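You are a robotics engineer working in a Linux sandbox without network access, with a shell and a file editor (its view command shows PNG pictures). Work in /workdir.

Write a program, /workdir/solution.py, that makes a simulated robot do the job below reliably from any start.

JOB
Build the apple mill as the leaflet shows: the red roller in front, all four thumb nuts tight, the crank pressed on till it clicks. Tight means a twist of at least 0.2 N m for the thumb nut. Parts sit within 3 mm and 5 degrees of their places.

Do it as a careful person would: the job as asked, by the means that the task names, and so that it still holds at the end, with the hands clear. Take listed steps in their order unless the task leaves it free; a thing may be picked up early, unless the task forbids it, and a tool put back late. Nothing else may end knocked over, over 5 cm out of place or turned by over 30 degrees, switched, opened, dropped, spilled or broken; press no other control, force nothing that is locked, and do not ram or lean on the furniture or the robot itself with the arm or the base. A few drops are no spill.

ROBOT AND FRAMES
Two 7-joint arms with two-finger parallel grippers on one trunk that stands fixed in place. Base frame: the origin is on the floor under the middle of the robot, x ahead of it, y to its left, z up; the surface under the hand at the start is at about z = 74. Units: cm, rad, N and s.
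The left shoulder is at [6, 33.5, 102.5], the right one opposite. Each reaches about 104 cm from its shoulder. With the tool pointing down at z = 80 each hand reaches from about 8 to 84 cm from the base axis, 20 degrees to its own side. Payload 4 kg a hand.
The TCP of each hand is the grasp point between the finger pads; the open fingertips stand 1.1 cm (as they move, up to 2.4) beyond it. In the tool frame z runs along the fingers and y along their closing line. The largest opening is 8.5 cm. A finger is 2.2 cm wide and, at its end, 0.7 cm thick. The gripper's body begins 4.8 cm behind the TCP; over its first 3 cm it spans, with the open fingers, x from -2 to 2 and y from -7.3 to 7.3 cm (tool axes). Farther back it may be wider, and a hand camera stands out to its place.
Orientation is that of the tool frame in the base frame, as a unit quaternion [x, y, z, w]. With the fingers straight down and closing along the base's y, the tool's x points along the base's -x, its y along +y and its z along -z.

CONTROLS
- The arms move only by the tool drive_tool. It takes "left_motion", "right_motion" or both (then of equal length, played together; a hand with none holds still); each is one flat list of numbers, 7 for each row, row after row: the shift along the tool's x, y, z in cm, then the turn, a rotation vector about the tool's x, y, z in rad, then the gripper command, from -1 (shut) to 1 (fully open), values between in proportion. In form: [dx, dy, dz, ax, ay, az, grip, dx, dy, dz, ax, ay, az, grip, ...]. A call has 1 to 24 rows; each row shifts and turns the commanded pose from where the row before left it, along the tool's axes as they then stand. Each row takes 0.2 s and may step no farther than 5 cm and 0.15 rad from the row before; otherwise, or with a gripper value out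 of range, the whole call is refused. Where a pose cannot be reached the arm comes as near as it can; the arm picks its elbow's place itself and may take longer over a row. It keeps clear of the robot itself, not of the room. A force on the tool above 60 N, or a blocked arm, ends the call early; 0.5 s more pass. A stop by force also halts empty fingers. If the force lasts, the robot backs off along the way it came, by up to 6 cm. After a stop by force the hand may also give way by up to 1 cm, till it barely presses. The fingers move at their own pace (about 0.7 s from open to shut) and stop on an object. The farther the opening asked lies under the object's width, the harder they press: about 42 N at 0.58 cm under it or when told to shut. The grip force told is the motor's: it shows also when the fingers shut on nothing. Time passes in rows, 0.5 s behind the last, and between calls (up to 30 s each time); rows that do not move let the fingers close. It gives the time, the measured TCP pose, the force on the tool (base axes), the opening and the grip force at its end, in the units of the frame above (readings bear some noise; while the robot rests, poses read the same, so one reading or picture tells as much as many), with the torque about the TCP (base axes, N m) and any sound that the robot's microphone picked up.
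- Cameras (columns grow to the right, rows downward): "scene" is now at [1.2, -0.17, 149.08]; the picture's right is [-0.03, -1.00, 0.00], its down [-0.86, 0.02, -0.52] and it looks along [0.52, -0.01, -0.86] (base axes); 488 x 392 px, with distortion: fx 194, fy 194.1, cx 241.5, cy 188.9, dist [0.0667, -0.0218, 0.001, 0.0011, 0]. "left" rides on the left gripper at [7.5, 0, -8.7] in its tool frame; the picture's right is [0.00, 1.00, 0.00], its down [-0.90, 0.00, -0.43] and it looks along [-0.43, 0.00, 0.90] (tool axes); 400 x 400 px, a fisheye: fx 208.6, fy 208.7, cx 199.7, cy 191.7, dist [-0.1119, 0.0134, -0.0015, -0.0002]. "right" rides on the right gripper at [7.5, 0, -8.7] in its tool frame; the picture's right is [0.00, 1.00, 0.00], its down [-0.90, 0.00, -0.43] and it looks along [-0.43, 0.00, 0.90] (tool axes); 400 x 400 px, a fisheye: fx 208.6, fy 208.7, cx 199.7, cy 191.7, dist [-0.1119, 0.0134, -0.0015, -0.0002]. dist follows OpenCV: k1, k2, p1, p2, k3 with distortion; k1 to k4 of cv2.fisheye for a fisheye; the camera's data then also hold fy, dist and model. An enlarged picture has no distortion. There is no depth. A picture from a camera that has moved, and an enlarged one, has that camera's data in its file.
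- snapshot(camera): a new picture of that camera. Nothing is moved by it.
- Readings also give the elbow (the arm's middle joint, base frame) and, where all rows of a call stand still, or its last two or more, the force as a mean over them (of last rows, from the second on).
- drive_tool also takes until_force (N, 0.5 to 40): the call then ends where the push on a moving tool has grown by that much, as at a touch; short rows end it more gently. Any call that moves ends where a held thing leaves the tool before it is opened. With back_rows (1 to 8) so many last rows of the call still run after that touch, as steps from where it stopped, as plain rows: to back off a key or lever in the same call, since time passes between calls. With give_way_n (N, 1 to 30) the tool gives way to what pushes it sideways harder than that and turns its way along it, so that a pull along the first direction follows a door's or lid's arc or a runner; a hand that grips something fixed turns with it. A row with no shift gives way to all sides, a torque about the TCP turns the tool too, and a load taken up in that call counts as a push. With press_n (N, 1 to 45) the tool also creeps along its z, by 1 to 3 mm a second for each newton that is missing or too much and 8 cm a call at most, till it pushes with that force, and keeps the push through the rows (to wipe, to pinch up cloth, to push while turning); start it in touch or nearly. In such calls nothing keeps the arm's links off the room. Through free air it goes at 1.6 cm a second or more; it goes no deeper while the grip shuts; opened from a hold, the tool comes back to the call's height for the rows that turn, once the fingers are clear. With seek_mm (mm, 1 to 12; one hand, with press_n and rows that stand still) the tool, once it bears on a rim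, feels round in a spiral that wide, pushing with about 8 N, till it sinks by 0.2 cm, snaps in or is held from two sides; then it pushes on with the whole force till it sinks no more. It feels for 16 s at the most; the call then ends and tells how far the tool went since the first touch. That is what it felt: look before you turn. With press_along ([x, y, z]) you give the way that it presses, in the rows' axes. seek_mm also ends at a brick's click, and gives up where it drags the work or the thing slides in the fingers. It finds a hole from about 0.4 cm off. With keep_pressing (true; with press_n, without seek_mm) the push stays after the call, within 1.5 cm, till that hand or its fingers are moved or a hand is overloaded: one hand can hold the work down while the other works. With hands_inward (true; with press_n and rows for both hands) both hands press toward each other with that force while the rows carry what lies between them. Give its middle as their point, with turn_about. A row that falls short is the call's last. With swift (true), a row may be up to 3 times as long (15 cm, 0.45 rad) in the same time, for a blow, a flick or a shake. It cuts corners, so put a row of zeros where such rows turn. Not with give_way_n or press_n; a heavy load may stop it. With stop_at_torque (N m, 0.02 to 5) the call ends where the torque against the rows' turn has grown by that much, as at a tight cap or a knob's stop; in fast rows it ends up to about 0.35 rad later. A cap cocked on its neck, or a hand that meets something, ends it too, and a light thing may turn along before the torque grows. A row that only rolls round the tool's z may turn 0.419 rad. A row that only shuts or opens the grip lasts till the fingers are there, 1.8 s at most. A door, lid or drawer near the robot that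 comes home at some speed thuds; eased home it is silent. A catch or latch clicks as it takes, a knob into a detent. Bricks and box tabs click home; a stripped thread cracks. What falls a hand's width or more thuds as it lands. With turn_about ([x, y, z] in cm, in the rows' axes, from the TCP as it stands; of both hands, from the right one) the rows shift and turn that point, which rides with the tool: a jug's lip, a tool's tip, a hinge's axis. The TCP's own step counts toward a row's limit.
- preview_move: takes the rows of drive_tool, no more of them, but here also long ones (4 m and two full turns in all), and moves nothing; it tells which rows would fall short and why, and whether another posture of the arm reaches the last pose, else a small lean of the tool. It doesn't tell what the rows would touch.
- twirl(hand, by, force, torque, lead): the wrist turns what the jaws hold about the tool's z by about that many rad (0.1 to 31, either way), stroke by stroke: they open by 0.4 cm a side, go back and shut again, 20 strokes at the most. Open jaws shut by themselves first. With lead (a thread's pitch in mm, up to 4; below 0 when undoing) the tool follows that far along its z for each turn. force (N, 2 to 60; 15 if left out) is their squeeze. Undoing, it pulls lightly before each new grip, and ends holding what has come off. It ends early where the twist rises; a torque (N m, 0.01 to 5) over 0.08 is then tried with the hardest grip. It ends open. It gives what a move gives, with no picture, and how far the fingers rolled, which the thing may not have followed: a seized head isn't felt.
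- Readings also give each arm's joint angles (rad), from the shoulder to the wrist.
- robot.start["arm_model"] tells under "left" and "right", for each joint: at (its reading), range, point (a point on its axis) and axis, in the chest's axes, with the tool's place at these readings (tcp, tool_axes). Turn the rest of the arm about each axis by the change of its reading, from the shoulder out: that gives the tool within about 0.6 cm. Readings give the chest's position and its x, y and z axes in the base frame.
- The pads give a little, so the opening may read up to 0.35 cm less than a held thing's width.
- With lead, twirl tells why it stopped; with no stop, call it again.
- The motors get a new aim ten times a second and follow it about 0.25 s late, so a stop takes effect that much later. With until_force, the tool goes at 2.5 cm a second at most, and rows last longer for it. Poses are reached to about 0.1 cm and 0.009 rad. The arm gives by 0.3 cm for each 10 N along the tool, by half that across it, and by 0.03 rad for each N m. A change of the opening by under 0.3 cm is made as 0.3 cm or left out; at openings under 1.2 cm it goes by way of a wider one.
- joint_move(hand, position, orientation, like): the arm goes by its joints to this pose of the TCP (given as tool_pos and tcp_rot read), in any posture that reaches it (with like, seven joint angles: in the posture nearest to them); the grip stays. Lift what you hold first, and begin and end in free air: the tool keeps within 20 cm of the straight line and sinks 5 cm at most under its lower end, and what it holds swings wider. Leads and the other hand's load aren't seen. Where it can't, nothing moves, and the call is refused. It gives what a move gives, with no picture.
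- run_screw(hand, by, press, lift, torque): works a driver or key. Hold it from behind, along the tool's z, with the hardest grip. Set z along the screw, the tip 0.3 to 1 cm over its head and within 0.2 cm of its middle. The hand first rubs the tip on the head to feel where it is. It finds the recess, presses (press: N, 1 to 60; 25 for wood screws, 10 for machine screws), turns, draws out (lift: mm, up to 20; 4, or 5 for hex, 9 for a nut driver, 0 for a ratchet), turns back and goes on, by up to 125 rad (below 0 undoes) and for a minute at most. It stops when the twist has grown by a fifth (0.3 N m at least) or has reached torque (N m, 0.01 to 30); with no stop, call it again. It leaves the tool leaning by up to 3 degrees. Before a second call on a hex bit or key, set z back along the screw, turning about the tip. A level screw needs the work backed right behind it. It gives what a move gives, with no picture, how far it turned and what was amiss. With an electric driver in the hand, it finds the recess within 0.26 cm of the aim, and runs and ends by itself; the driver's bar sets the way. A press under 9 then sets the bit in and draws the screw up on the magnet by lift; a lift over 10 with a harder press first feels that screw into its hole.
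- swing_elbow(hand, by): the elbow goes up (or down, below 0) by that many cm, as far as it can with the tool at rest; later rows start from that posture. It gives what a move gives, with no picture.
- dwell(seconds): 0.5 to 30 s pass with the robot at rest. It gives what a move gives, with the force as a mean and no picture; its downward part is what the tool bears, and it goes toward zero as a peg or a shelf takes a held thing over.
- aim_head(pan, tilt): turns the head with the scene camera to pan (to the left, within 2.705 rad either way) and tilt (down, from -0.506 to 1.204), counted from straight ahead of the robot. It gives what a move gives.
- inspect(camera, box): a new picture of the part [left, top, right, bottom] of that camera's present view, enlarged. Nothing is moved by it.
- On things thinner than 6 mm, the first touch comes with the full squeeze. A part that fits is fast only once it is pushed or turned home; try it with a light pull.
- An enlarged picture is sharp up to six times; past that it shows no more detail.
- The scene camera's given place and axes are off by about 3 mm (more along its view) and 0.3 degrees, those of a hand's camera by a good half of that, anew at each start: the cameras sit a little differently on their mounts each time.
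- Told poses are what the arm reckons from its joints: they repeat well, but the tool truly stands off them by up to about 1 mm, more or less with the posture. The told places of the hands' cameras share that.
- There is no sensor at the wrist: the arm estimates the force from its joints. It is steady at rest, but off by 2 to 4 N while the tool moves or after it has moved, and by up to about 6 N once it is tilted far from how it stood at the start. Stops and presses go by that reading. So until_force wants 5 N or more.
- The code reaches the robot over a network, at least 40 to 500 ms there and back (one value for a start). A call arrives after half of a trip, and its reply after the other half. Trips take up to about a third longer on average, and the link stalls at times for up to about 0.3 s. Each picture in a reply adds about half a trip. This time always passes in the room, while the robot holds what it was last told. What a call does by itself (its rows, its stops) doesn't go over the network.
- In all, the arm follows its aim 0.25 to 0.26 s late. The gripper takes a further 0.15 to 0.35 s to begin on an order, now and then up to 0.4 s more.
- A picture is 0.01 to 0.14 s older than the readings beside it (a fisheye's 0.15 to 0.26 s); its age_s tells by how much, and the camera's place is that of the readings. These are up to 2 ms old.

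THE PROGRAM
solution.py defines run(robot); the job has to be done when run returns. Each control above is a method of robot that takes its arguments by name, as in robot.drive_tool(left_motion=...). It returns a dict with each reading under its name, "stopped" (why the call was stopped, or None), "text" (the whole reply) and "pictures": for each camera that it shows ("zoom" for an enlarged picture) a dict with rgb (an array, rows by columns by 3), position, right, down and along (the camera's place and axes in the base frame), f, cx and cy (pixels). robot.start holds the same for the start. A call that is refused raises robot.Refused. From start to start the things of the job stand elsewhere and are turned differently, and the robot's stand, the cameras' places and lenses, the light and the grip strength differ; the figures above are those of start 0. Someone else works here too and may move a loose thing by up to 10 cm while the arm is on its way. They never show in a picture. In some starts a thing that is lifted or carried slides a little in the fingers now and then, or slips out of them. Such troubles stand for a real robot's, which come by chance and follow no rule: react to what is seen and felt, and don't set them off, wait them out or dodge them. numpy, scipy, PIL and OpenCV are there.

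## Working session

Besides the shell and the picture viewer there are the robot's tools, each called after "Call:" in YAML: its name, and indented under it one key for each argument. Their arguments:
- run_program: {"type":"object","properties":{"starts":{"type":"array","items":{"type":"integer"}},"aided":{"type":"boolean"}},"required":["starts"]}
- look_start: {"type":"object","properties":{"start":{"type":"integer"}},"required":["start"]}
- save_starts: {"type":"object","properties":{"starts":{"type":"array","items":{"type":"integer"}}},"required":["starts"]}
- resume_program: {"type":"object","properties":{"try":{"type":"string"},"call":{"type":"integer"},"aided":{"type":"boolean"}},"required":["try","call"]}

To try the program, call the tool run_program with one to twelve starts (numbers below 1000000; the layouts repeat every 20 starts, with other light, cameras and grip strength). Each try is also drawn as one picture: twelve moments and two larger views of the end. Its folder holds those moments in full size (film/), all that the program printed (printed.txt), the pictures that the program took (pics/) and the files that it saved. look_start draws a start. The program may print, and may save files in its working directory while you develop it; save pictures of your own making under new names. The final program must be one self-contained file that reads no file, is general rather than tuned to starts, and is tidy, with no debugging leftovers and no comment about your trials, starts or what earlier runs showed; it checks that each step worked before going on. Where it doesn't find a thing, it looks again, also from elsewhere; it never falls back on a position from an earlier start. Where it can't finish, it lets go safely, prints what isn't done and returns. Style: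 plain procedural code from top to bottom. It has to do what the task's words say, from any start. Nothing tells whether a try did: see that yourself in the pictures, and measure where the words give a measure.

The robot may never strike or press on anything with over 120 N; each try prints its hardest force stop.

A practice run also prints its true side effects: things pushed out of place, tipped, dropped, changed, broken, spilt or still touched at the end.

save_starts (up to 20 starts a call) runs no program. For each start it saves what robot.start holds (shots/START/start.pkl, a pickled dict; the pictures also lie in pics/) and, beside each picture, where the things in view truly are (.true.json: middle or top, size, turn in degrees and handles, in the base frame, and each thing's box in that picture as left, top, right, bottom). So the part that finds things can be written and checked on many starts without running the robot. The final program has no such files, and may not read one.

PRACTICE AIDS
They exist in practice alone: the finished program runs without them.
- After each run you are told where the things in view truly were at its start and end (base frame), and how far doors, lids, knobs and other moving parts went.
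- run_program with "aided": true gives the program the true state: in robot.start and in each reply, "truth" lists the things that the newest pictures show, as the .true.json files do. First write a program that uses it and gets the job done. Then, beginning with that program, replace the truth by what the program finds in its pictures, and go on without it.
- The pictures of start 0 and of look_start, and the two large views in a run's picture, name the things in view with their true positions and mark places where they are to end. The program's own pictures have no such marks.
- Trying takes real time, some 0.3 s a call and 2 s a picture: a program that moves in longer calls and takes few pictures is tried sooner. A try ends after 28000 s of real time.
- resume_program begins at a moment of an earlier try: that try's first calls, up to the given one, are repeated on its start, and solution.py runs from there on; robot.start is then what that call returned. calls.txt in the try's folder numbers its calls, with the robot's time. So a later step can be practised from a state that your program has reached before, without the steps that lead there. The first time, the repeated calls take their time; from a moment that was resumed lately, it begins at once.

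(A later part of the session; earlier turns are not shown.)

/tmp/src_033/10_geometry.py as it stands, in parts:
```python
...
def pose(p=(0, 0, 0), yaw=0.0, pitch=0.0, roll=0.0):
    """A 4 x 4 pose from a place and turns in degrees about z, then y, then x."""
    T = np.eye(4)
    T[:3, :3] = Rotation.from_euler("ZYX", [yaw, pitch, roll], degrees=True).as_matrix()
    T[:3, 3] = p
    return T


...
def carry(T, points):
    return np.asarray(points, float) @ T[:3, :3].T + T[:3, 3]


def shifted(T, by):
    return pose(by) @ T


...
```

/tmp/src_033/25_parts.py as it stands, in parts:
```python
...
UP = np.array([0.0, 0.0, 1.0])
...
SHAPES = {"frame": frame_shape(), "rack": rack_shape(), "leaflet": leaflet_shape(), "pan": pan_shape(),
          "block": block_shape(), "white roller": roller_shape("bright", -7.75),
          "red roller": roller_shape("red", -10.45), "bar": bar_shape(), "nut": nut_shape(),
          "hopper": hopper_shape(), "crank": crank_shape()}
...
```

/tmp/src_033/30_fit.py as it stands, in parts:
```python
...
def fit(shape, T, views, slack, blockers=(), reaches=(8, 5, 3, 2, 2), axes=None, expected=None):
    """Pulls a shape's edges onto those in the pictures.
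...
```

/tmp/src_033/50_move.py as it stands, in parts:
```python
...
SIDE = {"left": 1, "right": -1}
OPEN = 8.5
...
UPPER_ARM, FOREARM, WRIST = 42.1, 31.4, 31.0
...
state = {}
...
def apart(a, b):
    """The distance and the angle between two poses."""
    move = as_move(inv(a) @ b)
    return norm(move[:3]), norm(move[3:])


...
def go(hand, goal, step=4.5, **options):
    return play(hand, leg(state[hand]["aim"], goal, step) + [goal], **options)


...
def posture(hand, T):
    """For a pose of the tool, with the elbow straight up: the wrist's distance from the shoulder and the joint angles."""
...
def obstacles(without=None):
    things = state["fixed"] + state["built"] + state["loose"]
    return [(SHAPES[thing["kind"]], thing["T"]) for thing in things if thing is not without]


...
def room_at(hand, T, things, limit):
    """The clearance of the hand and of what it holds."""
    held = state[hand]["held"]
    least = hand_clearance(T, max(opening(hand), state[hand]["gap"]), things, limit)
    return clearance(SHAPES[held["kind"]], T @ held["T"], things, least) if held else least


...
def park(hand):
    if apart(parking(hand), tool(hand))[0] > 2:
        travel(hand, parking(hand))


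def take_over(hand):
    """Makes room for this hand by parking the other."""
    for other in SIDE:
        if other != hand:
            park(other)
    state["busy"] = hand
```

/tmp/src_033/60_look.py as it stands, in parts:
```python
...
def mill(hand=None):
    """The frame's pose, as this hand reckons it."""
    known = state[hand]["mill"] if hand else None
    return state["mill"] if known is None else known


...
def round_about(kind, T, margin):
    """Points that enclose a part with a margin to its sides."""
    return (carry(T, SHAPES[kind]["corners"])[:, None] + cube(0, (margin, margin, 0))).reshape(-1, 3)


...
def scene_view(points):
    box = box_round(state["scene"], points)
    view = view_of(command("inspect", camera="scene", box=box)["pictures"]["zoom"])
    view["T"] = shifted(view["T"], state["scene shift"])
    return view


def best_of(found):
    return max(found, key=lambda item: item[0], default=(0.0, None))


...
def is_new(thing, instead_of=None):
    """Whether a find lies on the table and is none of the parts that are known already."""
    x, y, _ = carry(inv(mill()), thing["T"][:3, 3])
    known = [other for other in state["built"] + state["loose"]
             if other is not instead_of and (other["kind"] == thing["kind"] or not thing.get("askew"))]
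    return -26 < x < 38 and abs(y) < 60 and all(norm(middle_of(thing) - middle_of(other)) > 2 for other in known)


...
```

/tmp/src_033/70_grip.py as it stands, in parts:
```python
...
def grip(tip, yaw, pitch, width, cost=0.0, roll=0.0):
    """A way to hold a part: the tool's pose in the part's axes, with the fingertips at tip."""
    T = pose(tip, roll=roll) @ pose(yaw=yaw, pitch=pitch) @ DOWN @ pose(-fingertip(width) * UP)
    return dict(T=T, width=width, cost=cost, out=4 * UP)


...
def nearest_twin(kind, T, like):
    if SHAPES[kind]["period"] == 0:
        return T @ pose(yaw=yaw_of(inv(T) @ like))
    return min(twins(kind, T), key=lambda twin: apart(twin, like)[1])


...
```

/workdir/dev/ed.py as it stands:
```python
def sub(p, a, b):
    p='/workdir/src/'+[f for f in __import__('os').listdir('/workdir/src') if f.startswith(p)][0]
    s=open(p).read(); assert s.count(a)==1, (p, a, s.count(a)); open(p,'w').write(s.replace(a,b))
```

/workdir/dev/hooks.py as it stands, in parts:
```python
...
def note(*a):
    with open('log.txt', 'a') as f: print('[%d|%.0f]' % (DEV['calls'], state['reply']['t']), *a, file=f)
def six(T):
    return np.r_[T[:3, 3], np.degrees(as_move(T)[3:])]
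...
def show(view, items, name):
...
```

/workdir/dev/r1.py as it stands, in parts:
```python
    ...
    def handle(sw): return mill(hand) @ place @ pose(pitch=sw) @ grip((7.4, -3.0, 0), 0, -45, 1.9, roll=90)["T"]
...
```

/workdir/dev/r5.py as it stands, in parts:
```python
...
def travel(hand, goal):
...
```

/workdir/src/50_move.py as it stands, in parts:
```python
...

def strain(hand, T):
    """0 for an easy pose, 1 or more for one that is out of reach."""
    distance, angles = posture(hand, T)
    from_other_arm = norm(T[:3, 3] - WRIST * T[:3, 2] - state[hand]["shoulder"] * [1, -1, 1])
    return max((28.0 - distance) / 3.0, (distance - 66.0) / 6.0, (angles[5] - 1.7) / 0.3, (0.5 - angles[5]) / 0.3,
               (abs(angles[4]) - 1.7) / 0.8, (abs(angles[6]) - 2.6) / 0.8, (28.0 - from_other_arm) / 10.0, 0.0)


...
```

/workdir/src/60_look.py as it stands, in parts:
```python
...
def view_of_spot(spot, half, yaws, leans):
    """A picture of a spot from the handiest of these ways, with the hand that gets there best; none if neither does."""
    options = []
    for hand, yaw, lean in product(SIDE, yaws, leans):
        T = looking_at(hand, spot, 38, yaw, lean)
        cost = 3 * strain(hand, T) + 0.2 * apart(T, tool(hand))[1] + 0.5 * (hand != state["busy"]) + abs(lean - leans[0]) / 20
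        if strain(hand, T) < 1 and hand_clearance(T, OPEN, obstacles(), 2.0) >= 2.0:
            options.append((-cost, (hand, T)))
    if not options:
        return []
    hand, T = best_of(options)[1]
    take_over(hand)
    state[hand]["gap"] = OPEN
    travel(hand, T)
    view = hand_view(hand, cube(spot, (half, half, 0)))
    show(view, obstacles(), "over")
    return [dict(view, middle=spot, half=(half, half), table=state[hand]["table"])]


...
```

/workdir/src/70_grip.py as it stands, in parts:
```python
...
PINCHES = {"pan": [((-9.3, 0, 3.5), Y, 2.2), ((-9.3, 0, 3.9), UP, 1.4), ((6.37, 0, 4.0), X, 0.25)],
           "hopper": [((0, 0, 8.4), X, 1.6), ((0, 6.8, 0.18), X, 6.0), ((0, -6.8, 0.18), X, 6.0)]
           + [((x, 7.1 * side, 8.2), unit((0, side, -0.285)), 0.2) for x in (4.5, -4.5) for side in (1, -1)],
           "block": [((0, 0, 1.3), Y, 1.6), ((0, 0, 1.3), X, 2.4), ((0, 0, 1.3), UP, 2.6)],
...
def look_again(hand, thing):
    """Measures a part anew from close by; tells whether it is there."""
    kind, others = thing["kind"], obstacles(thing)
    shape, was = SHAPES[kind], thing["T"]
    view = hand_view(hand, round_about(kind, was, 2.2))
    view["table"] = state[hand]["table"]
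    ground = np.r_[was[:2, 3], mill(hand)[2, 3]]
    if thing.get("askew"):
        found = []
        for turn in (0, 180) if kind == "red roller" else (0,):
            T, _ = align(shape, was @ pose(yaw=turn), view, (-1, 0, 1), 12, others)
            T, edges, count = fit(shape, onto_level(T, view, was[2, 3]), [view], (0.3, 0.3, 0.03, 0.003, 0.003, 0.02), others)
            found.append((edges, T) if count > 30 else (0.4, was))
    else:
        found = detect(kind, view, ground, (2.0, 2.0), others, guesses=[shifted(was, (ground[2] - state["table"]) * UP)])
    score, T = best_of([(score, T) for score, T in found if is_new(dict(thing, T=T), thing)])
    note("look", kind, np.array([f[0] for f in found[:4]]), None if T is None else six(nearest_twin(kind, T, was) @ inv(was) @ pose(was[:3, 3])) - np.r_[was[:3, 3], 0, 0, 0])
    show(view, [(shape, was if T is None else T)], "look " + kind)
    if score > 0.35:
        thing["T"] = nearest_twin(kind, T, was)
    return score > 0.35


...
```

```bash
cd /workdir; cat src/80_place* src/90_job*
```

```text
# ---------------------------------------------------------------- putting in

HOVER = {"block": 1.8, "white roller": 1.8, "red roller": 1.8, "bar": 2.5, "nut": 1.6, "hopper": 1.8}


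def fit_held(held, view):
    """The held part's pose in a picture, where it was taken or else where it has slid to; and how well it fits."""
    shape, at = SHAPES[held["kind"]], view["tool"]
    reaches = (14, 8, 5, 3, 2, 2)
    slack = (0.15, 0.02, 0.03, 0.001, 0.002, 0.001) if held["kind"] == "pan" else (0.15, 0.05, 0.03, 0.01, 0.03, 0.02)
    part, edges, _ = fit(shape, at @ held["T"], [view], slack, obstacles(), reaches, at, at @ held["taken"])
    starts = [shifted(at @ held["T"], -sunk * UP) for sunk in (0, 0.4, 0.8)]
    slid, more, _ = max((fit(shape, T, [view], (0.5, 0.05, 0.5, 0.02, 0.2, 0.05), obstacles(), reaches, at) for T in starts),
                        key=lambda found: found[1])
    note("   wide", round(edges, 2), round(more, 2), six(inv(at) @ slid @ inv(held["taken"])))
    if more > edges + (0.06 if held["failures"] or edges < 0.45 else 0.16):
        held["taken"] = inv(at) @ slid
        return slid, more
    return part, edges


def see_frame(hand, view, kind, part):
    """Renews the frame's pose from the picture that shows a part, so that the two can be compared exactly."""
    frame = SHAPES["frame"]
    others = [(shape, at) for shape, at in obstacles() if shape is not frame] + [(SHAPES[kind], part)]
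    state[hand]["seen"] = fit(frame, mill(hand), [view], (0.08, 0.08, 0.03, 0.001, 0.001, 0.002), others, axes=pose(part[:3, 3]))[0]
    note("   frame", carry(state[hand]["seen"] @ inv(mill(hand)), part[:3, 3]) - part[:3, 3])


def see_held(hand, place):
    """One picture of the held part and the frame renews the poses of both."""
    held, goal = state[hand]["held"], mill(hand) @ place
    view = hand_view(hand, np.vstack([round_about(held["kind"], tool(hand) @ held["T"], 0.5), cube(goal[:3, 3], (4.5, 4.5, 1))]))
    part, edges = fit_held(held, view)
    held["T"] = inv(view["tool"]) @ part
    see_frame(hand, view, held["kind"], part)
    note("held", round(edges, 2), six(held["T"] @ inv(held["taken"])), true_of(held["kind"], part))
    show(view, [(SHAPES[held["kind"]], part), (SHAPES["frame"], state[hand]["seen"])], "held " + held["kind"])
    if edges < 0.35:
        raise Mishap("the " + held["kind"] + " does not lie in the fingers as it was taken")


def tool_for(hand, place):
    """The tool's pose that has the held part at this pose in the frame's axes."""
    return state[hand]["seen"] @ place @ inv(state[hand]["held"]["T"])


def part_at(hand):
    """The held part's pose in the frame's axes."""
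    return inv(state[hand]["seen"]) @ tool(hand) @ state[hand]["held"]["T"]


def line_up(hand, place):
    """Brings the held part to a pose in free air, by pictures."""
    state[hand]["seen"] = mill(hand)
    travel(hand, tool_for(hand, place))
    for _ in range(3):
        see_held(hand, place)
        distance, angle = apart(part_at(hand), place)
        note("off", six(inv(place) @ part_at(hand)))
        settle(hand, tool_for(hand, place))
        if distance < 0.2 and angle < 0.025:
            break


def short_of(hand, place, way):
    return (place - part_at(hand))[:3, 3] @ way


def press(hand, way, newtons, rows=2, **options):
    """Pushes along a direction of the frame's axes; gives the reply's text."""
    along = [float(v) for v in tool(hand)[:3, :3].T @ mill(hand)[:3, :3] @ way]
    return play(hand, [state[hand]["aim"]] * rows, press_n=newtons, press_along=along, **options)["text"]


def feel_in(hand, place, way, enough):
    """Moves the held part along a direction to within enough of its place, feeling for the way in if it meets a rim."""
    go(hand, tool_for(hand, shifted(place, 0.5 * way)), 0.2, until_force=7.0)
    note("down", six(inv(place) @ part_at(hand)), force(hand))
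    if short_of(hand, place, way) > enough:
        caught = "held from two sides" in press(hand, way, 10.0, seek_mm=3.0)
        note("seek", six(inv(place) @ part_at(hand)), force(hand))
        if short_of(hand, place, way) > enough + 0.3 * caught:
            raise Mishap("the " + state[hand]["held"]["kind"] + " did not go in")


def look_at_place(hand, kind, place, starts, slack):
    """Fits a part that was let go, if need be also from farther back; gives its pose in the frame's axes."""
    shape, here = SHAPES[kind], state[hand]["aim"]
    for back in (0, 8):
        if back:
            go(hand, backed_off(here, back))
        view = hand_view(hand, round_about(kind, mill(hand) @ place, 3.0))
        if back:
            go(hand, here, 2.0)
        found = [fit(shape, mill(hand) @ T, [view], slack, obstacles(), (14, 8, 5, 3, 2, 2)) for T in starts]
        part, edges, _ = found[int(np.argmax([edges + 0.08 * (i == 0) for i, (_, edges, _) in enumerate(found)]))]
        see_frame(hand, view, kind, part)
        note("placed", kind, np.array([f[1] for f in found]), (inv(state[hand]["seen"]) @ part - place)[:3, 3], six(inv(state[hand]["seen"] @ place) @ part)[3:], true_of(kind, part))
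        show(view, [(shape, part)] + obstacles(), "placed " + kind)
        if edges > 0.42:
            return inv(state[hand]["seen"]) @ part
    state["lost"] = dict(kind=kind, T=mill() @ place, askew=True)
    raise Mishap("the " + kind + " is not to be seen in its place")


def let_go_and_check(hand, kind, place):
    """Looks whether a part has dropped into its seat; the pan and the rollers have play sideways, so that counts too."""
    release(hand, state[hand]["held"]["width"])
    if hand_clearance(state[hand]["aim"], OPEN, obstacles() + [(SHAPES[kind], mill() @ place)]) > 1.0:
        set_fingers(hand, OPEN)
    seen = look_at_place(hand, kind, place, [shifted(place, rise * UP) for rise in (0, 0.5, 1.0, 1.5)], (0.1, 0.1, 0.2, 0.03, 0.03, 0.03))
    sideways = 0.2 if kind in ("pan", "white roller", "red roller") else 0.45
    if np.any(np.abs(seen - place)[:3, 3] > (0.4, sideways, 0.42)) or apart(place, seen)[1] > 0.06:
        state["loose"].append(dict(kind=kind, T=mill() @ seen, askew=True))
        raise Mishap("the " + kind + " does not sit in its place")


def slide_in_pan(hand, place):
    """Lowers the pan between the walls and slides it back to its stop."""
    line_up(hand, shifted(place, (-1.5, 0, 11.5)))
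    go(hand, tool_for(hand, shifted(place, (-1.5, 0, 0.35))), 1.0, until_force=8.0)
    if short_of(hand, place, -UP) > 1.0:
        raise Mishap("the pan met something between the walls")
    go(hand, tool_for(hand, shifted(place, (1.2, 0, max(short_of(hand, place, -UP) - 0.1, 0.25)))), 0.3, until_force=8.0)
    note("slid", six(inv(place) @ part_at(hand)), force(hand))
    if short_of(hand, place, X) > 0.5:
        raise Mishap("the pan did not reach its stop")
    go(hand, shifted(state[hand]["aim"], -1.2 * UP), 0.15, until_force=6.0)
    let_go_and_check(hand, "pan", place)


def lower_in(hand, kind, place):
    line_up(hand, shifted(place, HOVER[kind] * UP))
    feel_in(hand, place, -UP, 0.25)
    let_go_and_check(hand, kind, place)


def start_thread(hand):
    """Turns the nut by half a turn under a light push; a light pull then tells whether the thread has caught."""
    aim = state[hand]["aim"]
    play(hand, leg(aim, aim @ pose(yaw=179), turn_step=0.2), press_n=8.0)
    height = tool(hand)[2, 3]
    press(hand, UP, 10.0)
    note("pulled", round(tool(hand)[2, 3] - height, 2), joints(hand))
    if tool(hand)[2, 3] > height + 0.25:
        raise Mishap("the nut's thread did not catch")
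    press(hand, -UP, 2.0)


def turn_nut(hand, by, torque):
    """Twirls the nut between the fingers; gives the reply's text."""
    reply = command("twirl", hand=hand, by=by, force=20.0, torque=torque, lead=float(np.sign(by)))
    state[hand].update(aim=tool(hand), gap=opening(hand), held=None)
    return reply["text"]


def unscrew(hand, held):
    """Takes a nut that will not go down off its stud again, to be laid down and taken anew."""
    for _ in range(4):
        if "still held" in turn_nut(hand, -31.0, 1.0):
            state[hand].update(gap=0.0, held=dict(held, failures=2))
            raise Mishap("the nut did not come tight")
    raise Impasse("a nut is stuck on its stud")


def screw_on(hand, place):
    """Sets the nut on its stud and turns it till it sits on the bar and is tight."""
    arm, held, rise, jams = state[hand], state[hand]["held"], 0.6, 0
    place = min(twins("nut", place), key=lambda T: abs(posture(hand, mill() @ T @ inv(held["T"]))[1][6] + 1.6 * SIDE[hand]))
    line_up(hand, shifted(place, HOVER["nut"] * UP))
    feel_in(hand, place, -UP, 0.8)
    start_thread(hand)
    for _ in range(9):
        stopped = "rose to the torque" in turn_nut(hand, 31.0, 0.35)
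        starts = [shifted(place, guess * UP) for guess in (max(rise - 0.2, 0), 0, 0.5)]
        rise = look_at_place(hand, "nut", place, starts, (0.06, 0.06, 0.4, 0.02, 0.02, 0.001))[2, 3] - place[2, 3]
        over = carry(arm["seen"], place[:3, 3] + (rise + 0.6 + fingertip(2.65)) * UP)
        settle(hand, pose(over, yaw_of(tool(hand) @ DOWN)) @ DOWN, 0.1)
        if stopped and rise < 0.38 and "rose to the torque" in turn_nut(hand, 1.5, 0.5):
            return go(hand, backed_off(arm["aim"], 7), 1.5)
        jams += stopped
        if jams > 2:
            break
    unscrew(hand, held)


def press_till_click(hand, pushes):
    """Pushes along the shaft harder and harder, till it clicks or the hand slides or gives way; then eases off."""
    start = tool(hand)
    for newtons in pushes:
        if not state["clicked"] and np.less(apart(start, tool(hand)), (0.8, 0.05)).all():
            press(hand, Y, newtons, 5)
            note("press", newtons, six(inv(mill(hand)) @ tool(hand)), force(hand))
    press(hand, Y, 2.0)


def push_crank_home(hand, place):
    """Pushes on the end of the crank's hub with shut fingers, which cannot slide past it."""
    touch = mill(hand) @ pose(place[:3, 3], pitch=90) @ grip((0.78, -3.2, 0), 0, -45, 0.0, roll=90)["T"]
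    before = shifted(touch, -2.0 * mill()[:3, 1])
    state[hand]["gap"] = 0.0
    travel(hand, backed_off(before, 6))
    for _ in range(3):
        settle(hand, before, 0.15)
        if not go(hand, shifted(touch, 1.0 * mill()[:3, 1]), 0.3, until_force=8.0)["stopped"]:
            state["lost"] = dict(kind="crank", T=mill() @ place, askew=True)
            raise Mishap("the crank is no longer on its shaft")
        press_till_click(hand, (24.0, 32.0, 39.0, 45.0, 45.0))
        go(hand, before, 1.0)
        if state["clicked"]:
            return
    raise Impasse("the crank did not click")


def press_on_crank(hand, place):
    """Slides the crank onto the shaft and presses till it clicks."""
    line_up(hand, shifted(place, -2.2 * Y))
    state["clicked"] = False
    feel_in(hand, place, Y, 0.35)
    state[hand]["held"] = None
    press_till_click(hand, (16.0, 24.0, 29.0, 33.0))
    release(hand, 3.3)
    if not state["clicked"]:
        push_crank_home(hand, place)


def hang_crank(hand, at):
    """Takes the crank by its handle, so that it hangs straight down, and draws its roller back to the middle."""
    place = pose(at, pitch=90)
    handle = mill(hand) @ place @ grip((7.4, -3.0, 0), 0, -45, 1.9, roll=90)["T"]
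    starts = [place @ pose(pitch=swing) for swing in (0, 4, -4, 8, -8, 12, -12, 18, -18)]
    state[hand]["gap"] = 7.0
    for attempt in range(6):
        try:
            travel(hand, backed_off(handle, 9))
            command("dwell", seconds=3.0)
            seen = look_at_place(hand, "crank", place, starts, (0.04, 0.4, 0.04, 0.01, 0.1, 0.01))
        except Mishap:
            continue
        off = seen[1, 3] - at[1]
        if abs(off) < 0.09 + 0.02 * attempt and apart(place, seen)[1] < 0.04 + 0.07 * attempt:
            return
        go(hand, shifted(handle, off * Y), 0.5, until_force=8.0)
        set_fingers(hand, 1.5)
        go(hand, handle, 0.1, until_force=10.0)
        set_fingers(hand, 7.0)
        go(hand, backed_off(handle, 9), 1.5)
    raise Impasse("the crank has clicked, but is not seen hanging in the middle of its play")


def put_in(hand):
    held = state[hand]["held"]
    kind, place, at = held["kind"], held["goal"], next_place(held["kind"])
    if kind == "pan":
        slide_in_pan(hand, place)
    elif kind == "nut":
        screw_on(hand, place)
    elif kind == "crank":
        press_on_crank(hand, place)
        hang_crank(hand, at)
        place = pose(at, pitch=90)
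    else:
        lower_in(hand, kind, place)
    state["built"].append(dict(kind=kind, T=mill(hand) @ place, step=(kind, at)))
# ---------------------------------------------------------------- the job

STEPS = ([("pan", (0.1, 0, 0.8))]
         + [("block", (x, y, 9.7)) for x in (2.6, -2.6) for y in (6.4, -6.4)]
         + [("white roller", (2.6, 0, 11.6)), ("red roller", (-2.6, 0, 11.6))]
         + [("bar", (0, y, 12.3)) for y in (6.4, -6.4)]
         + [("nut", (x, y, 13.3)) for x, y in ((6.2, 6.4), (-6.2, -6.4), (-6.2, 6.4), (6.2, -6.4))]
         + [("hopper", (0, 0, 13.3)), ("crank", (-2.6, -9.17, 11.6))])


def steps_left():
    return [step for step in STEPS if all(thing["step"] != step for thing in state["built"])]


def next_place(kind):
    return next(at for other, at in steps_left() if other == kind)


def goals_for(kind):
    """The poses in the frame's axes that will do for the next part of a kind, each with a cost."""
    at = next_place(kind)
    if kind == "red roller":
        return [(abs(abs(pitch) - 45) / 30, pose(at, pitch=pitch)) for pitch in (-60, -45, -30, 30, 45, 60)]
    if kind == "crank":
        return [(abs(swing) / 10, pose(at, pitch=90 + swing)) for swing in range(-30, 31, 15)]
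    return [(0.0, twin) for twin in twins(kind, pose(at))]


def prepare():
    """Finds the frame and the parts, and learns how the hands' cameras sit."""
    for hand in SIDE:
        park(hand)
    state["mill"] = find_frame()
    state["fixed"].append(dict(kind="frame", T=state["mill"]))
    state["fixed"].append(dict(kind="leaflet", T=find_leaflet()))
    survey()
    for hand in ("right", "left"):
        take_over(hand)
        calibrate(hand)
    for kind in WANTED:
        if missing(kind) > 0:
            search(kind, carry(mill(), (15, 0, 0)))
    note("frame", six(mill("left")), six(mill("right")), {k: missing(k) for k in WANTED if missing(k)})


def back_out():
    """After a mishap, takes the hand a little way out of the work."""
    hand = state["busy"]
    arm = state[hand]
    if arm["held"]:
        arm["held"]["failures"] += 1
        way = -mill()[:3, 1] if arm["held"]["kind"] == "crank" and not arm["held"]["aside"] else UP
        if go(hand, shifted(arm["aim"], 2.5 * way), 0.5, until_force=25.0)["stopped"]:
            release(hand, arm["held"]["width"])
    elif hand_clearance(arm["aim"], arm["gap"], obstacles(), 4.0) < 4.0:
        go(hand, backed_off(arm["aim"], 6), 1.5)


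def empty_pan(pan, thing):
    """Takes the pan out again and tips a part that has fallen into it onto a free spot."""
    forget(thing)
    state["built"].remove(pan)
    state["loose"].append(dict(pan, askew=True))
    if not pick_up(state["loose"][-1]):
        raise Mishap("there is no way to take out the pan")
    hand = state["busy"]
    held, ways = state[hand]["held"], []
    for spot, yaw in product(free_spots(pan), range(0, 360, 30)):
        tips = [pose(spot, yaw, pitch) @ pose((-6.5, 0, -2.5)) for pitch in range(0, 133, 6)]
        tips = [shifted(T, (1.0 - carry(T, SHAPES["pan"]["corners"])[:, 2].min()) * UP) for T in tips]
        poses = [mill() @ T @ inv(held["T"]) for T in tips]
        if passable(hand, poses, obstacles(), 1.0) and route(hand, poses[0]):
            ways.append((-max(strain(hand, T) for T in poses), (poses, spot)))
    if ways:
        poses, spot = best_of(ways)[1]
        state["lost"] = dict(thing, T=mill() @ pose(spot), askew=True)
        travel(hand, poses[0])
        play(hand, poses + poses[-1:] * 5 + leg(poses[-1], shifted(poses[-1], 5 * UP), 1.0))
        play(hand, [shifted(T, 5 * UP) for T in poses[::-1]])


def make_room(thing):
    """Picks up what keeps the hands from a part: the pan if the part has fallen into it, or else its nearest neighbour."""
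    state["lost"] = thing
    for pan in [other for other in state["built"] if other["kind"] == "pan" and thing["kind"] == "block"]:
        if np.all(np.abs(carry(inv(pan["T"]), middle_of(thing))) < (6.5, 4.8, 4.0)):
            return empty_pan(pan, thing)
    gaps = [(-gap_between(SHAPES[thing["kind"]], thing["T"], SHAPES[other["kind"]], other["T"], 7.0), other)
            for other in state["loose"] if other is not thing]
    closeness, neighbour = best_of(gaps)
    if neighbour is None or closeness < -6.0 or not pick_up(neighbour, to_place=False):
        raise Mishap("there is no way to grip the " + thing["kind"])


def fetch(kind):
    """Picks up the handiest part of a kind, after looking for any that has gone missing."""
    lost, state["lost"] = state["lost"], None
    if lost:
        forget(lost)
        search(lost["kind"], middle_of(lost), lost.get("askew"))
    if not any(thing["kind"] == kind for thing in state["loose"]):
        search(kind, mill()[:3, 3])
    things = [thing for thing in state["loose"] if thing["kind"] == kind]
    if not things:
        raise Impasse("no " + kind + " is in sight")
    things = [thing for thing in things if thing.get("askew")] or things
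    plans = [plan_to_place(thing) for thing in things] if len(things) > 1 else [None]
    thing = things[int(np.argmin([plan["cost"] if plan else np.inf for plan in plans]))]
    if not pick_up(thing):
        make_room(thing)


def install_next():
    """Gets the next part into its place, trying again after a mishap."""
    trouble, troubled, state["failed"] = "a part could not be gripped well", False, []
    for _ in range(24):
        try:
            if troubled:
                troubled = False
                back_out()
            if not state[state["busy"]]["held"]:
                fetch(steps_left()[0][0])
            hand = state["busy"]
            held = state[hand]["held"]
            if held["failures"] > 2:
                set_aside(hand, held["lay"])
            elif held["aside"]:
                set_aside(hand, held["goal"])
            else:
                return put_in(hand)
        except (Mishap, state["robot"].Refused) as mishap:
            note("MISHAP", mishap)
            trouble, troubled = mishap, True
            state["failed"] += [state["attempt"]] if state["attempt"] else []
    raise Impasse(trouble)


def clear_hands():
    """Lays down whatever is still held and parks both arms."""
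    for hand in sorted(SIDE, key=lambda hand: hand != state["busy"]):
        try:
            if state[hand]["held"]:
                back_out()
                set_aside(hand, state[hand]["held"]["lay"])
            park(hand)
        except (Mishap, state["robot"].Refused) as mishap:
            print("The", hand, "hand is not parked:", mishap)


def run(robot):
    begin(robot)
    try:
        prepare()
        while steps_left():
            install_next()
        print("The apple mill is built.")
    except (Mishap, Impasse, robot.Refused) as trouble:
        print("Stopped:", trouble)
        print("Not done:", ", ".join(kind for kind, _ in steps_left()))
    clear_hands()
```

```bash
cd /workdir; cat /tmp/d.py; echo ------; cat dev/dry.py; echo ------; cat dev/off.py; echo -----; cat dev/ed.py; cat dev/sum.sh; cat dev/r5.py; nproc; ls runs | tail -30
```

```text
import sys
sys.argv=['x','0']
exec(open('/workdir/dev/dry.py').read())
def setup(f):
    load_cp(f); LOG.clear(); state.update(robot=Robot,reply=dict(t=0),failed=[],attempt=None,clicked=False)
    for h in SIDE: put(h,state[h]['aim']); state['reply'][h+'_finger_gap']=8.5
def link_room(hand,T):
    sh=state[hand]['shoulder']; w=T[:3,3]-WRIST*T[:3,2]; q=posture(hand,T)[1]
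    e=sh+Rotation.from_euler('ZY',[-SIDE[hand]*q[0],q[1]]).apply(UPPER_ARM*UP)
    P=carry(inv(mill()),np.vstack([spread(w,e,3),spread(e,sh,3)]))
    return norm(np.maximum(np.abs(P-(0,0,11.4))-(7.3,7.6,11.4),0),axis=1)
setup('runs/033_start55/cp_774_hopper.bin')
_play=play
def play(hand,poses,**o):
    d=np.array([link_room(hand,T) for T in poses]); print(hand,len(poses),d.min(axis=1).round(0),d.argmin(axis=1)[-1]); return _play(hand,poses,**o)
fetch('crank'); h=state['busy']; print(LOG,six(state[h]['held']['goal'])); set_aside(h,state[h]['held']['goal'])
play=_play
setup('runs/033_start49/cp_319_block.bin')
pan=[t for t in state['built'] if t['kind']=='pan'][0]; state['built']=[t for t in state['built'] if t is not pan]; state['loose'].append(dict(pan,askew=True)); pick_up(state['loose'][-1])
hand=state['busy']; held=state[hand]['held']; print(six(held['T']))
for spot in free_spots(pan):
  for yaw in range(0,360,60):
    tips = [pose(spot, yaw, pitch) @ pose((-6.5, 0, -2.5)) for pitch in range(0, 133, 22)]
    tips = [shifted(T, (1.0 - carry(T, SHAPES["pan"]["corners"])[:, 2].min()) * UP) for T in tips]
    poses = [mill() @ T @ inv(held["T"]) for T in tips]
    s=np.array([strain(hand,T) for T in poses])
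    if s.max()<2.5: print(spot,yaw,s.round(1),np.array([room_at(hand,T,obstacles(),2) for T in poses]).round(1))
------
# kinematic dry run of the planning: python3 dev/dry.py seed cp_files...
import sys,os
exec(open('/workdir/dev/off.py').read())
def checkpoint(n): pass
def show(*a): pass
LOG=[]
def note(*a): LOG.append(' '.join(map(str,a)))
class Robot:
    class Refused(Exception): pass
def put(hand,T,prev=None):
    r=state['reply']; r[hand+'_tool_pos']=T[:3,3].copy(); r[hand+'_tcp_rot']=Rotation.from_matrix(T[:3,:3]).as_quat()
    q=posture(hand,T)[1]
    if prev is not None: q[6]=np.unwrap([prev,q[6]])[1]
    if abs(q[6])>3.5: LOG.append('WARN j7 %.2f'%q[6])
    r[hand+'_joint angles']=q; r[hand+'_ft_force']=np.zeros(3)
def play(hand,poses,**o):
    for T in poses:
        put(hand,T,joints(hand)[6]); state['reply']['t']+=0.2
        if strain(hand,T)>1.1: LOG.append('WARN strain %.2f %s'%(strain(hand,T),six(T)))
    state[hand]['aim']=poses[-1]
    state['reply'][hand+'_finger_gap']=state[hand]['gap'] or DEV.get('width',0)
    state['clicked']=True; return dict(stopped=None,text='snap')
def move_joints(hand,T,like):
    LOG.append('WARN joint move'); put(hand,T); state[hand]['aim']=T; return True
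_best_plan=best_plan
def best_plan(*a):
    p=_best_plan(*a)
    if p: DEV['width']=p['width']
    return p
def look_again(hand,thing): return True
def hand_view(*a): return None
def fit_held(*a): return None,1
def see_held(hand,place): state[hand]['seen']=mill(hand)
def feel_in(hand,place,way,enough): go(hand,tool_for(hand,place))

def look_at_place(hand,kind,place,*a): return place
def search(kind,near): LOG.append('WARN search'); state['loose'].append(DEV['last'])
_forget=forget
def forget(t): DEV['last']=t; _forget(t)
def turn_nut(hand,by,torque):
    state[hand].update(gap=4.0,held=None); state['reply'][hand+'_finger_gap']=4.0; return 'rose to the torque'
def command(name,**k): return dict(text='',stopped=None)
def jog(kind,rng):
    """moves one loose part of this kind by up to 10 cm, maybe tipped"""
    c=[t for t in state['loose'] if t['kind']==kind and not t.get('askew')]
    if not c: return
    t=c[rng.integers(len(c))]; sh=SHAPES[kind]
    for _ in range(50):
        a=rng.uniform(0,6.28); d=rng.uniform(3,10)
        rs=sh['rests']+sh.get('tipped',[]); rest=rs[rng.integers(len(rs))] if rng.random()<float(os.environ.get('TIP',0.3)) else None
        p=t['T'][:3,3]+d*np.array([np.cos(a),np.sin(a),0])
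        T=pose(p,rng.uniform(-30,30))@pose(-t['T'][:3,3])@t['T'] if rest is None else pose(np.r_[p[:2],state['table']],rng.uniform(0,360))@rest
        x,y,_=carry(inv(mill()),p)
        if p[0]>26 and abs(p[1])<55 and all(gap_between(sh,T,o,at,1.0)>=1.0 for o,at in obstacles(t)):
            t['T']=T; t['askew']=bool(os.environ.get('TIP')) and rest is not None; LOG.append('JOG %s %s'%(kind,six(T))); return
seed=int(sys.argv[1])
for f in sys.argv[2:]:
    load_cp(f); LOG.clear(); rng=np.random.default_rng([seed,sum(map(ord,f))])
    state.update(robot=Robot,reply=dict(t=0),failed=[],attempt=None,clicked=False)
    for h in SIDE: put(h,state[h]['aim']); state['reply'][h+'_finger_gap']=8.5
    t0=time.time(); res='ok'; slow=0
    try:
        while steps_left():
            kind=steps_left()[0][0]
            if seed and rng.random()<0.7: jog(kind,rng)
            t1=time.time(); install_next(); slow=max(slow,time.time()-t1)
        _clear_hands()
    except Impasse as e: res='FAIL %s %s'%(kind,e)
    print(f.split('/')[1],seed,res,'cpu %.0f max %.0f'%(time.time()-t0,slow),'asides',sum('aside' in l for l in LOG),flush=True)
    out=[l for l in LOG if l.startswith(('WARN','MISHAP'))]
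    for l in (LOG[-12:] if res!='ok' else out[:4]+[l for l in LOG if 'plan crank' in l and os.environ.get('V')]): print('     ',l[:150])
------
import glob
for f in sorted(glob.glob('/workdir/src/*.py'))+['/workdir/dev/hooks.py']: exec(compile(open(f).read(),f,'exec'))
def note(*a): print(*a)
def load(f): return pickle.load(open(f,'rb'))
def load_cp(f):
    DEV['calls'], s = pickle.loads(zlib.decompress(open(f,'rb').read())); state.clear(); state.update(s)
    for t, step in zip(state['built'], STEPS): t.setdefault('step', step)
    for t in state['loose']: t.setdefault('askew', t.get('perched'))
def dv(f):
    D=load(f); v=view_of(D['view']); v['T']=D['view']['T']
    if 'tool' in v:
        g=D['gap'][0] if D.get('hand','')=='left' else D['gap'][1] if D.get('hand','')=='right' else D['gap'][0]
        v['blockers']=[(gripper_shape(round(max(g,0),1))['sight'],v['tool'])]
    return v,D
def first(kind): return [t for t in state['loose'] if t['kind'] == kind][0]
import json
def pic(f):
    d=json.load(open(f[:-4]+'.json')); d['rgb']=cv2.imread(f)[...,::-1].copy(); return view_of(d)
def draw(view,items,sc=1.5):
    im=cv2.resize(view['rgb'][...,::-1],None,fx=sc,fy=sc,interpolation=cv2.INTER_CUBIC)
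    for k,(sh,T) in enumerate(items):
        _,px,_=seen_edges(sh,T,view,[it for it in items if it[1] is not T])
        for u,v in (px+.5)*sc-.5: cv2.circle(im,(int(u*8),int(v*8)),6,[(255,0,255),(255,255,0)][k>0],-1,cv2.LINE_AA,3)
    return im[::-1,::-1].copy() if 'tool' in view else im
-----
def sub(p, a, b):
    p='/workdir/src/'+[f for f in __import__('os').listdir('/workdir/src') if f.startswith(p)][0]
    s=open(p).read(); assert s.count(a)==1, (p, a, s.count(a)); open(p,'w').write(s.replace(a,b))
#!/bin/bash
# sum.sh run... : the telling lines of tries
for r in "$@"; do r=$(basename $r); echo "== $r $(tail -1 /workdir/runs/$r/log.txt | cut -c1-60) $(tail -2 /workdir/runs/$r/printed.txt | tr '\n' ' ' | cut -c1-200)"; grep -E "${P:-MISHAP|GAVE|aside|left the tool|\{.+\}|heard}" /workdir/runs/$r/log.txt | cut -c1-${W:-130} | head -${N:-14}; done
# stress test of the recovery: lets go of parts on their way
_travel = travel
def travel(hand, goal):
    arm = state[hand]; held = arm['held']
    rng = DEV.setdefault('rng', np.random.default_rng(int(abs(state['robot'].start['left_tool_pos'][0]) * 1000)))
    key = (len(state['built']), held['kind'] if held else '')
    p = dict(nut=0.12, block=0.35, pan=0.4, hopper=0.4, crank=0.4).get(key[1], 0.3)
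    if held and not held['aside'] and key not in DEV.setdefault('tested', []) and not state['lost']:
        DEV['tested'].append(key)
        if rng.random() < p:
            poses = [T for part in route(hand, goal) for T in part]
            near = [i for i, T in enumerate(poses) if min(norm(carry(inv(mill()), T[:3, 3])[:2] - c) for c in ((0, 0), (-1, 18))) < 14]
            i = rng.choice(near) if near and rng.random() < (0.0 if key[1] == 'nut' else 0.4 if key[1] in ('pan', 'hopper') else 0.8) else rng.integers(max(len(poses) // 2, 1))
            if i > 2: play(hand, poses[:i - 2])
            arm['held'] = None; arm['gap'] = held['width'] + 2
            play(hand, poses[max(i - 2, 0):i + 2])
            note('DROPPED', key[1], carry(inv(mill()), poses[i][:3, 3]))
            state['lost'] = dict(kind=key[1], T=tool(hand) @ held['T'], askew=True)
            raise Mishap('test drop of the ' + key[1])
    return _travel(hand, goal)
2
029_start43
029_start44
029_start45
029_start48
030_start0
030_start1
030_start10
030_start11
030_start2
030_start3
030_start4
030_start5
030_start6
030_start7
030_start8
030_start9
031_start45
032_start37
033_start20
033_start46
033_start47
033_start49
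033_start50
033_start51
033_start52
033_start53
033_start54
033_start55
033_start56
033_start58
```

```bash
cd /workdir; cat > /tmp/e1.py <<'EOF'
exec(open('/workdir/dev/ed.py').read())
sub('50', '''def strain(hand, T):
    """0 for an easy pose, 1 or more for one that is out of reach."""
    distance, angles = posture(hand, T)
    from_other_arm = norm(T[:3, 3] - WRIST * T[:3, 2] - state[hand]["shoulder"] * [1, -1, 1])
    return max((28.0 - distance) / 3.0, (distance - 66.0) / 6.0, (angles[5] - 1.7) / 0.3, (0.5 - angles[5]) / 0.3,
               (abs(angles[4]) - 1.7) / 0.8, (abs(angles[6]) - 2.6) / 0.8, (28.0 - from_other_arm) / 10.0, 0.0)
''', '''def from_mill(points):
    """How far the nearest of these points stays from the mill as it stands."""
    if state["mill"] is None:
        return np.inf
    height = 22.8 if any(thing["kind"] == "hopper" for thing in state["built"]) else 15.0
    return norm(np.maximum(np.abs(carry(inv(state["mill"]), points)) - (7.3, 7.6, height), 0), axis=-1).min()


def strain(hand, T):
    """0 for an easy pose; 1 or more for one that is out of reach, or has the arm too near the mill or the other arm."""
    distance, angles = posture(hand, T)
    shoulder, wrist, heading = state[hand]["shoulder"], T[:3, 3] - WRIST * T[:3, 2], -SIDE[hand] * angles[0]
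    elbow = shoulder + UPPER_ARM * np.r_[np.sin(angles[1]) * np.array([np.cos(heading), np.sin(heading)]), np.cos(angles[1])]
    links = np.linspace([shoulder, wrist], [elbow, elbow], 12)
    return max((28.0 - distance) / 3.0, (distance - 66.0) / 6.0, (angles[5] - 1.7) / 0.3, (0.5 - angles[5]) / 0.3,
               (abs(angles[4]) - 1.7) / 0.8, (abs(angles[6]) - 2.6) / 0.8, 0.0,
               (28.0 - norm(wrist - shoulder * [1, -1, 1])) / 10.0, (15.0 - from_mill(links)) / 3.0)
''')
sub('70', '''    score, T = best_of([(score, T) for score, T in found if is_new(dict(thing, T=T), thing)])
''', '''    found = [(score, nearest_twin(kind, T, was)) for score, T in found if score > 0.35 and is_new(dict(thing, T=T), thing)]
    _, T = best_of([(score + 0.1 * (apart(T, was)[1] < 0.3), T) for score, T in found])
''')
sub('70', '''    if score > 0.35:
        thing["T"] = nearest_twin(kind, T, was)
    return score > 0.35
''', '''    if found:
        thing["T"] = T
    return bool(found)
''')
sub('60', '''    if not options:
        return []
    hand, T = best_of(options)[1]
    take_over(hand)
    state[hand]["gap"] = OPEN
    travel(hand, T)
''', '''    if not options:
        return []
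    hand, T = best_of(options)[1]
    take_over(hand)
    state[hand]["gap"] = OPEN
    try:
        travel(hand, T)
    except Mishap:
        return []
''')
sub('70', '''           "hopper": [((0, 0, 8.4), X, 1.6), ((0, 6.8, 0.18), X, 6.0), ((0, -6.8, 0.18), X, 6.0)]
''', '''           "hopper": [((0, 0, 8.4), X, 1.6)]
           + [((0, y, 0.18), X, 6.0) for y in (6.8, -6.8)]
           + [((x, y, 0.18), UP, 0.35) for x in (2, -2) for y in (7.2, -7.2)]
''')
EOF
python3 /tmp/e1.py; grep -n "look pan\|look block" runs/033_start50/log.txt | head -20; export OMP_NUM_THREADS=1; python3 /tmp/d.py 2>&1 | tail -40
```

```text
51:[93|195] look pan [0.63 0.59 0.58] [ -0.07  -0.22  -0.05   0.01   0.01 179.84]
54:[99|208] look pan [0.85 0.36 0.36] [ -0.12  -0.06   0.     0.     0.01 179.79]
58:[106|224] look pan [0.65 0.6  0.6 ] [   0.07    0.02   -0.      0.01    0.   -179.75]
63:[113|239] look pan [0.85 0.36 0.36] [ -0.07  -0.02   0.    -0.01  -0.   179.78]
65:[117|246] look pan [0.88 0.88 0.53] [ 0.06  0.02  0.   -0.    0.   -0.21]
80:[141|297] look block [0.75 0.72 0.7  0.56] [-0.06 -0.16  0.    0.    0.    0.69]
93:[162|337] look block [0.86 0.81 0.76 0.36] [-0.03  0.   -0.05 -0.   -0.   -1.2 ]
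107:[187|385] look block [0.8  0.79 0.71 0.33] [ 0.07 -0.    0.   -0.    0.    1.3 ]
121:[256|535] look block [0.73] [ 0.01 -0.   -0.    0.04  0.01  0.21]
134:[323|683] look block [0.82] [-0.05  0.01 -0.   -0.01  0.01 -0.01]
146:[383|813] look block [0.77] [ 0.   -0.02  0.   -0.01  0.01 -0.17]
161:[452|976] look block [0.73] [ 0.09  0.08 -0.   -0.06 -0.01  0.51]
168:[471|1022] look block [0.73 0.73 0.73 0.57] [-0.17  0.07 -0.   -0.01 -0.02  0.05]
184:[499|1079] look block [0.86 0.86 0.74 0.41] [-0.1  -0.01 -0.05  0.    0.    1.29]
right 9 [38. 38. 39. 40. 41. 41. 41. 41. 41.] 24
right 9 [41. 41. 41. 41. 41. 41. 41. 41. 41.] 24
right 2 [41. 41.] 24
left 15 [49. 49. 49. 49. 49. 49. 49. 49. 49. 49. 49. 47. 45. 42. 42.] 0
left 14 [40. 37. 35. 34. 33. 31. 30. 29. 28. 28. 27. 27. 28. 28.] 1
left 2 [28. 28.] 1
left 2 [28. 28.] 1
left 16 [27. 27. 27. 27. 26. 26. 26. 26. 25. 25. 25. 25. 24. 24. 24. 24.] 3
left 1 [24.] 3
left 6 [24. 25. 25. 25. 26. 26.] 2
['plan crank left aside [  -0.     -3.23    2.13 -110.4   110.4    29.58] 5.0 3.4', 'gripped 2.6 2.6 [ 0.  0.  0.  0.  0. -0.]'] [ -2.   -34.     0.15 -84.92 -35.18  35.18]
left 14 [26. 26. 25. 25. 25. 24. 24. 23. 23. 23. 22. 22. 21. 21.] 0
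left 14 [21. 20. 20. 19. 19. 19. 18. 18. 17. 17. 17. 17. 16. 16.] 0
left 2 [16. 16.] 0
left 13 [16. 16. 16. 16. 16. 16. 16. 16. 16. 16. 16. 16. 16.] 0
left 1 [16.] 0
left 6 [17. 18. 18. 19. 20. 20.] 0
[  -8.31    0.      7.3     0.   -165.      0.  ]
[-2. 46.  0.] 120 [0.  0.  0.  0.  0.1 0.5 1.6] [ 0.6  1.3  1.3  1.3  1.3  1.3 -6.8]
[-2. 46.  0.] 240 [0.1 0.  0.  0.  0.5 0.5 1. ] [ 1.3  1.3  1.3  1.3  1.3  1.3 -6.8]
[-12.  46.   0.] 120 [0.  0.  0.  0.  0.3 0.4 1.6] [ 0.2  1.3  1.3  1.3  1.3  1.3 -6.8]
[-12.  46.   0.] 240 [0.  0.  0.1 0.2 0.9 0.2 0.3] [ 1.3  1.3  1.3  1.3  1.3  1.3 -6.8]
[ 6. 40.  0.] 120 [0.3 0.  0.  0.  0.  0.3 1.4] [-0.2  1.2  1.3  1.3  1.3  1.3 -6.8]
```

```bash
cd /workdir; cat > /tmp/e2.py <<'EOF'
exec(open('/workdir/dev/ed.py').read())
sub('90', '''        tips = [pose(spot, yaw, pitch) @ pose((-6.5, 0, -2.5)) for pitch in range(0, 133, 6)]
        tips = [shifted(T, (1.0 - carry(T, SHAPES["pan"]["corners"])[:, 2].min()) * UP) for T in tips]
        poses = [mill() @ T @ inv(held["T"]) for T in tips]
''', '''        poses = [mill() @ pose(spot, yaw, pitch) @ pose((-6.5, 0, -2.5)) @ inv(held["T"]) for pitch in range(0, 127, 6)]
        poses = [shifted(T, (1.3 - room_at(hand, T, [], 1.3)) * UP) for T in poses]
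''')
sub('90', '''def clear_hands():''', '''def push_pan_home(place):
    """Pushes the pan back to its stop with shut fingers on the end of its handle."""
    touches = [(hand, mill(hand) @ place @ grip((-12.0, 0, 3.0), yaw, sense * 15, 0.0)["T"])
               for hand in SIDE for yaw, sense in ((0, -1), (180, 1))]
    hand, touch = min(touches, key=lambda item: strain(*item))
    take_over(hand)
    state[hand]["gap"] = 0.0
    before = shifted(touch, -4.0 * mill()[:3, 0])
    travel(hand, before)
    go(hand, shifted(touch, 1.0 * mill()[:3, 0]), 0.3, until_force=8.0)
    go(hand, before, 1.0)


def review():
    """Looks once more at the two parts that only lie in the mill; one that has been knocked out counts as not done."""
    for hand in SIDE:
        park(hand)
    view = scene_view(round_about("frame", mill(), 8.0))
    frame = next(thing for thing in state["fixed"] if thing["kind"] == "frame")
    seen = fit(SHAPES["frame"], mill(), [view], (0.3, 0.3, 0.05, 1e-3, 1e-3, 0.01), obstacles(frame))[0]
    for thing in [thing for thing in state["built"] if thing["kind"] in ("pan", "hopper")]:
        place = inv(mill()) @ thing["T"]
        T, edges, _ = fit(SHAPES[thing["kind"]], seen @ place, [view], (0.5, 0.2, 0.02, 0.01, 0.01, 0.02), obstacles(thing), (14, 8, 5, 3, 2))
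        note("review", thing["kind"], round(edges, 2), _, six(inv(seen @ place) @ T))
        show(view, [(SHAPES[thing["kind"]], T)] + obstacles(thing), "review " + thing["kind"])


def clear_hands():''')
EOF
python3 /tmp/e2.py; ls runs/033_start56/*.bin | tail -3; ls runs/033_start55/*.bin | tail -3; ls runs/033_start49/*.bin | head -8; tail -3 runs/033_start56/calls.txt | cut -c1-200;  grep -n "FINAL" runs/033_start56/log.txt runs/029_start4*/log.txt | cut -c1-300
```

```text
runs/033_start56/cp_888_nut.bin
runs/033_start56/cp_927_nut.bin
runs/033_start56/cp_964_nut.bin
runs/033_start55/cp_750_nut.bin
runs/033_start55/cp_774_hopper.bin
runs/033_start55/cp_974_crank.bin
runs/033_start49/cp_082_ready.bin
runs/033_start49/cp_1016_block.bin
runs/033_start49/cp_1117_block.bin
runs/033_start49/cp_1217_block.bin
runs/033_start49/cp_1318_block.bin
runs/033_start49/cp_1419_block.bin
runs/033_start49/cp_1520_block.bin
runs/033_start49/cp_1620_block.bin
1067 2592.2 s joint_move
1068 2593.2 s drive_tool
1069 2593.3 s snapshot
runs/033_start56/log.txt:449:[1068|2593] FINAL 15 pan [-0.7  0.  -0. ] y-92 t0; red roller [ 0.1   0.05 -0.  ] y0 t90; crank [-0.  -0.1  0. ] y180 t90
runs/029_start40/log.txt:431:[752|2011] FINAL 15 pan [-0.  0. -0.] y-90 t0; red roller [-0.    0.25 -0.  ] y0 t90; crank [-0.   0.1  0. ] y0 t90
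runs/029_start41/log.txt:363:[632|1966] FINAL 15 pan [-0.  0. -0.] y-90 t0; red roller [ 0.1  -0.05 -0.  ] y0 t90; crank [ 0.1 -0.2  0. ] y180 t90
runs/029_start42/log.txt:354:[582|1824] FINAL 15 pan [-0.  -0.1 -0. ] y-90 t0; block [0.1 0.1 0. ] y90 t0; red roller [ 0.1  -0.05 -0.  ] y0 t90; white roller [ 0.1 -0.1 -0. ] y0 t90; crank [-0.  -0.1  0. ] y179 t90
runs/029_start43/log.txt:337:[575|1686] FINAL 16 pan [-0.  -0.1 -0. ] y-90 t0; red roller [ 0.1   0.05 -0.  ] y0 t90; hopper [ 0.1  0.1 -0. ] y90 t0; crank [-0.  0.  0.] y179 t90
runs/029_start44/log.txt:340:[582|1688] FINAL 15 pan [-0.  0. -0.] y-90 t0; red roller [ 0.1   0.05 -0.  ] y0 t90; crank [ 0.1 -0.1  0. ] y1 t90
runs/029_start45/log.txt:160:[302|855] FINAL 15 pan [-0.   0.1 -0. ] y-90 t0; block [-1.4  5.2 -9.8] y-113 t90; red roller [-2.4  22.55 -8.5 ] y180 t90; white roller [ 0.3 22.5 -8.5] y0 t90; bar [-16.1   0.7 -12.4] y-15 t0; bar [ 12.7 -12.6 -12.4] y78 t0; hopper [ 11.7 -37.5 -13.3] y-5 t0; nut [-12.
runs/029_start48/log.txt:337:[592|1761] FINAL 15 pan [ 0.1  0.  -0. ] y-90 t0; red roller [-0.    0.05 -0.  ] y0 t90; crank [-0.  -0.1  0. ] y176 t90
```

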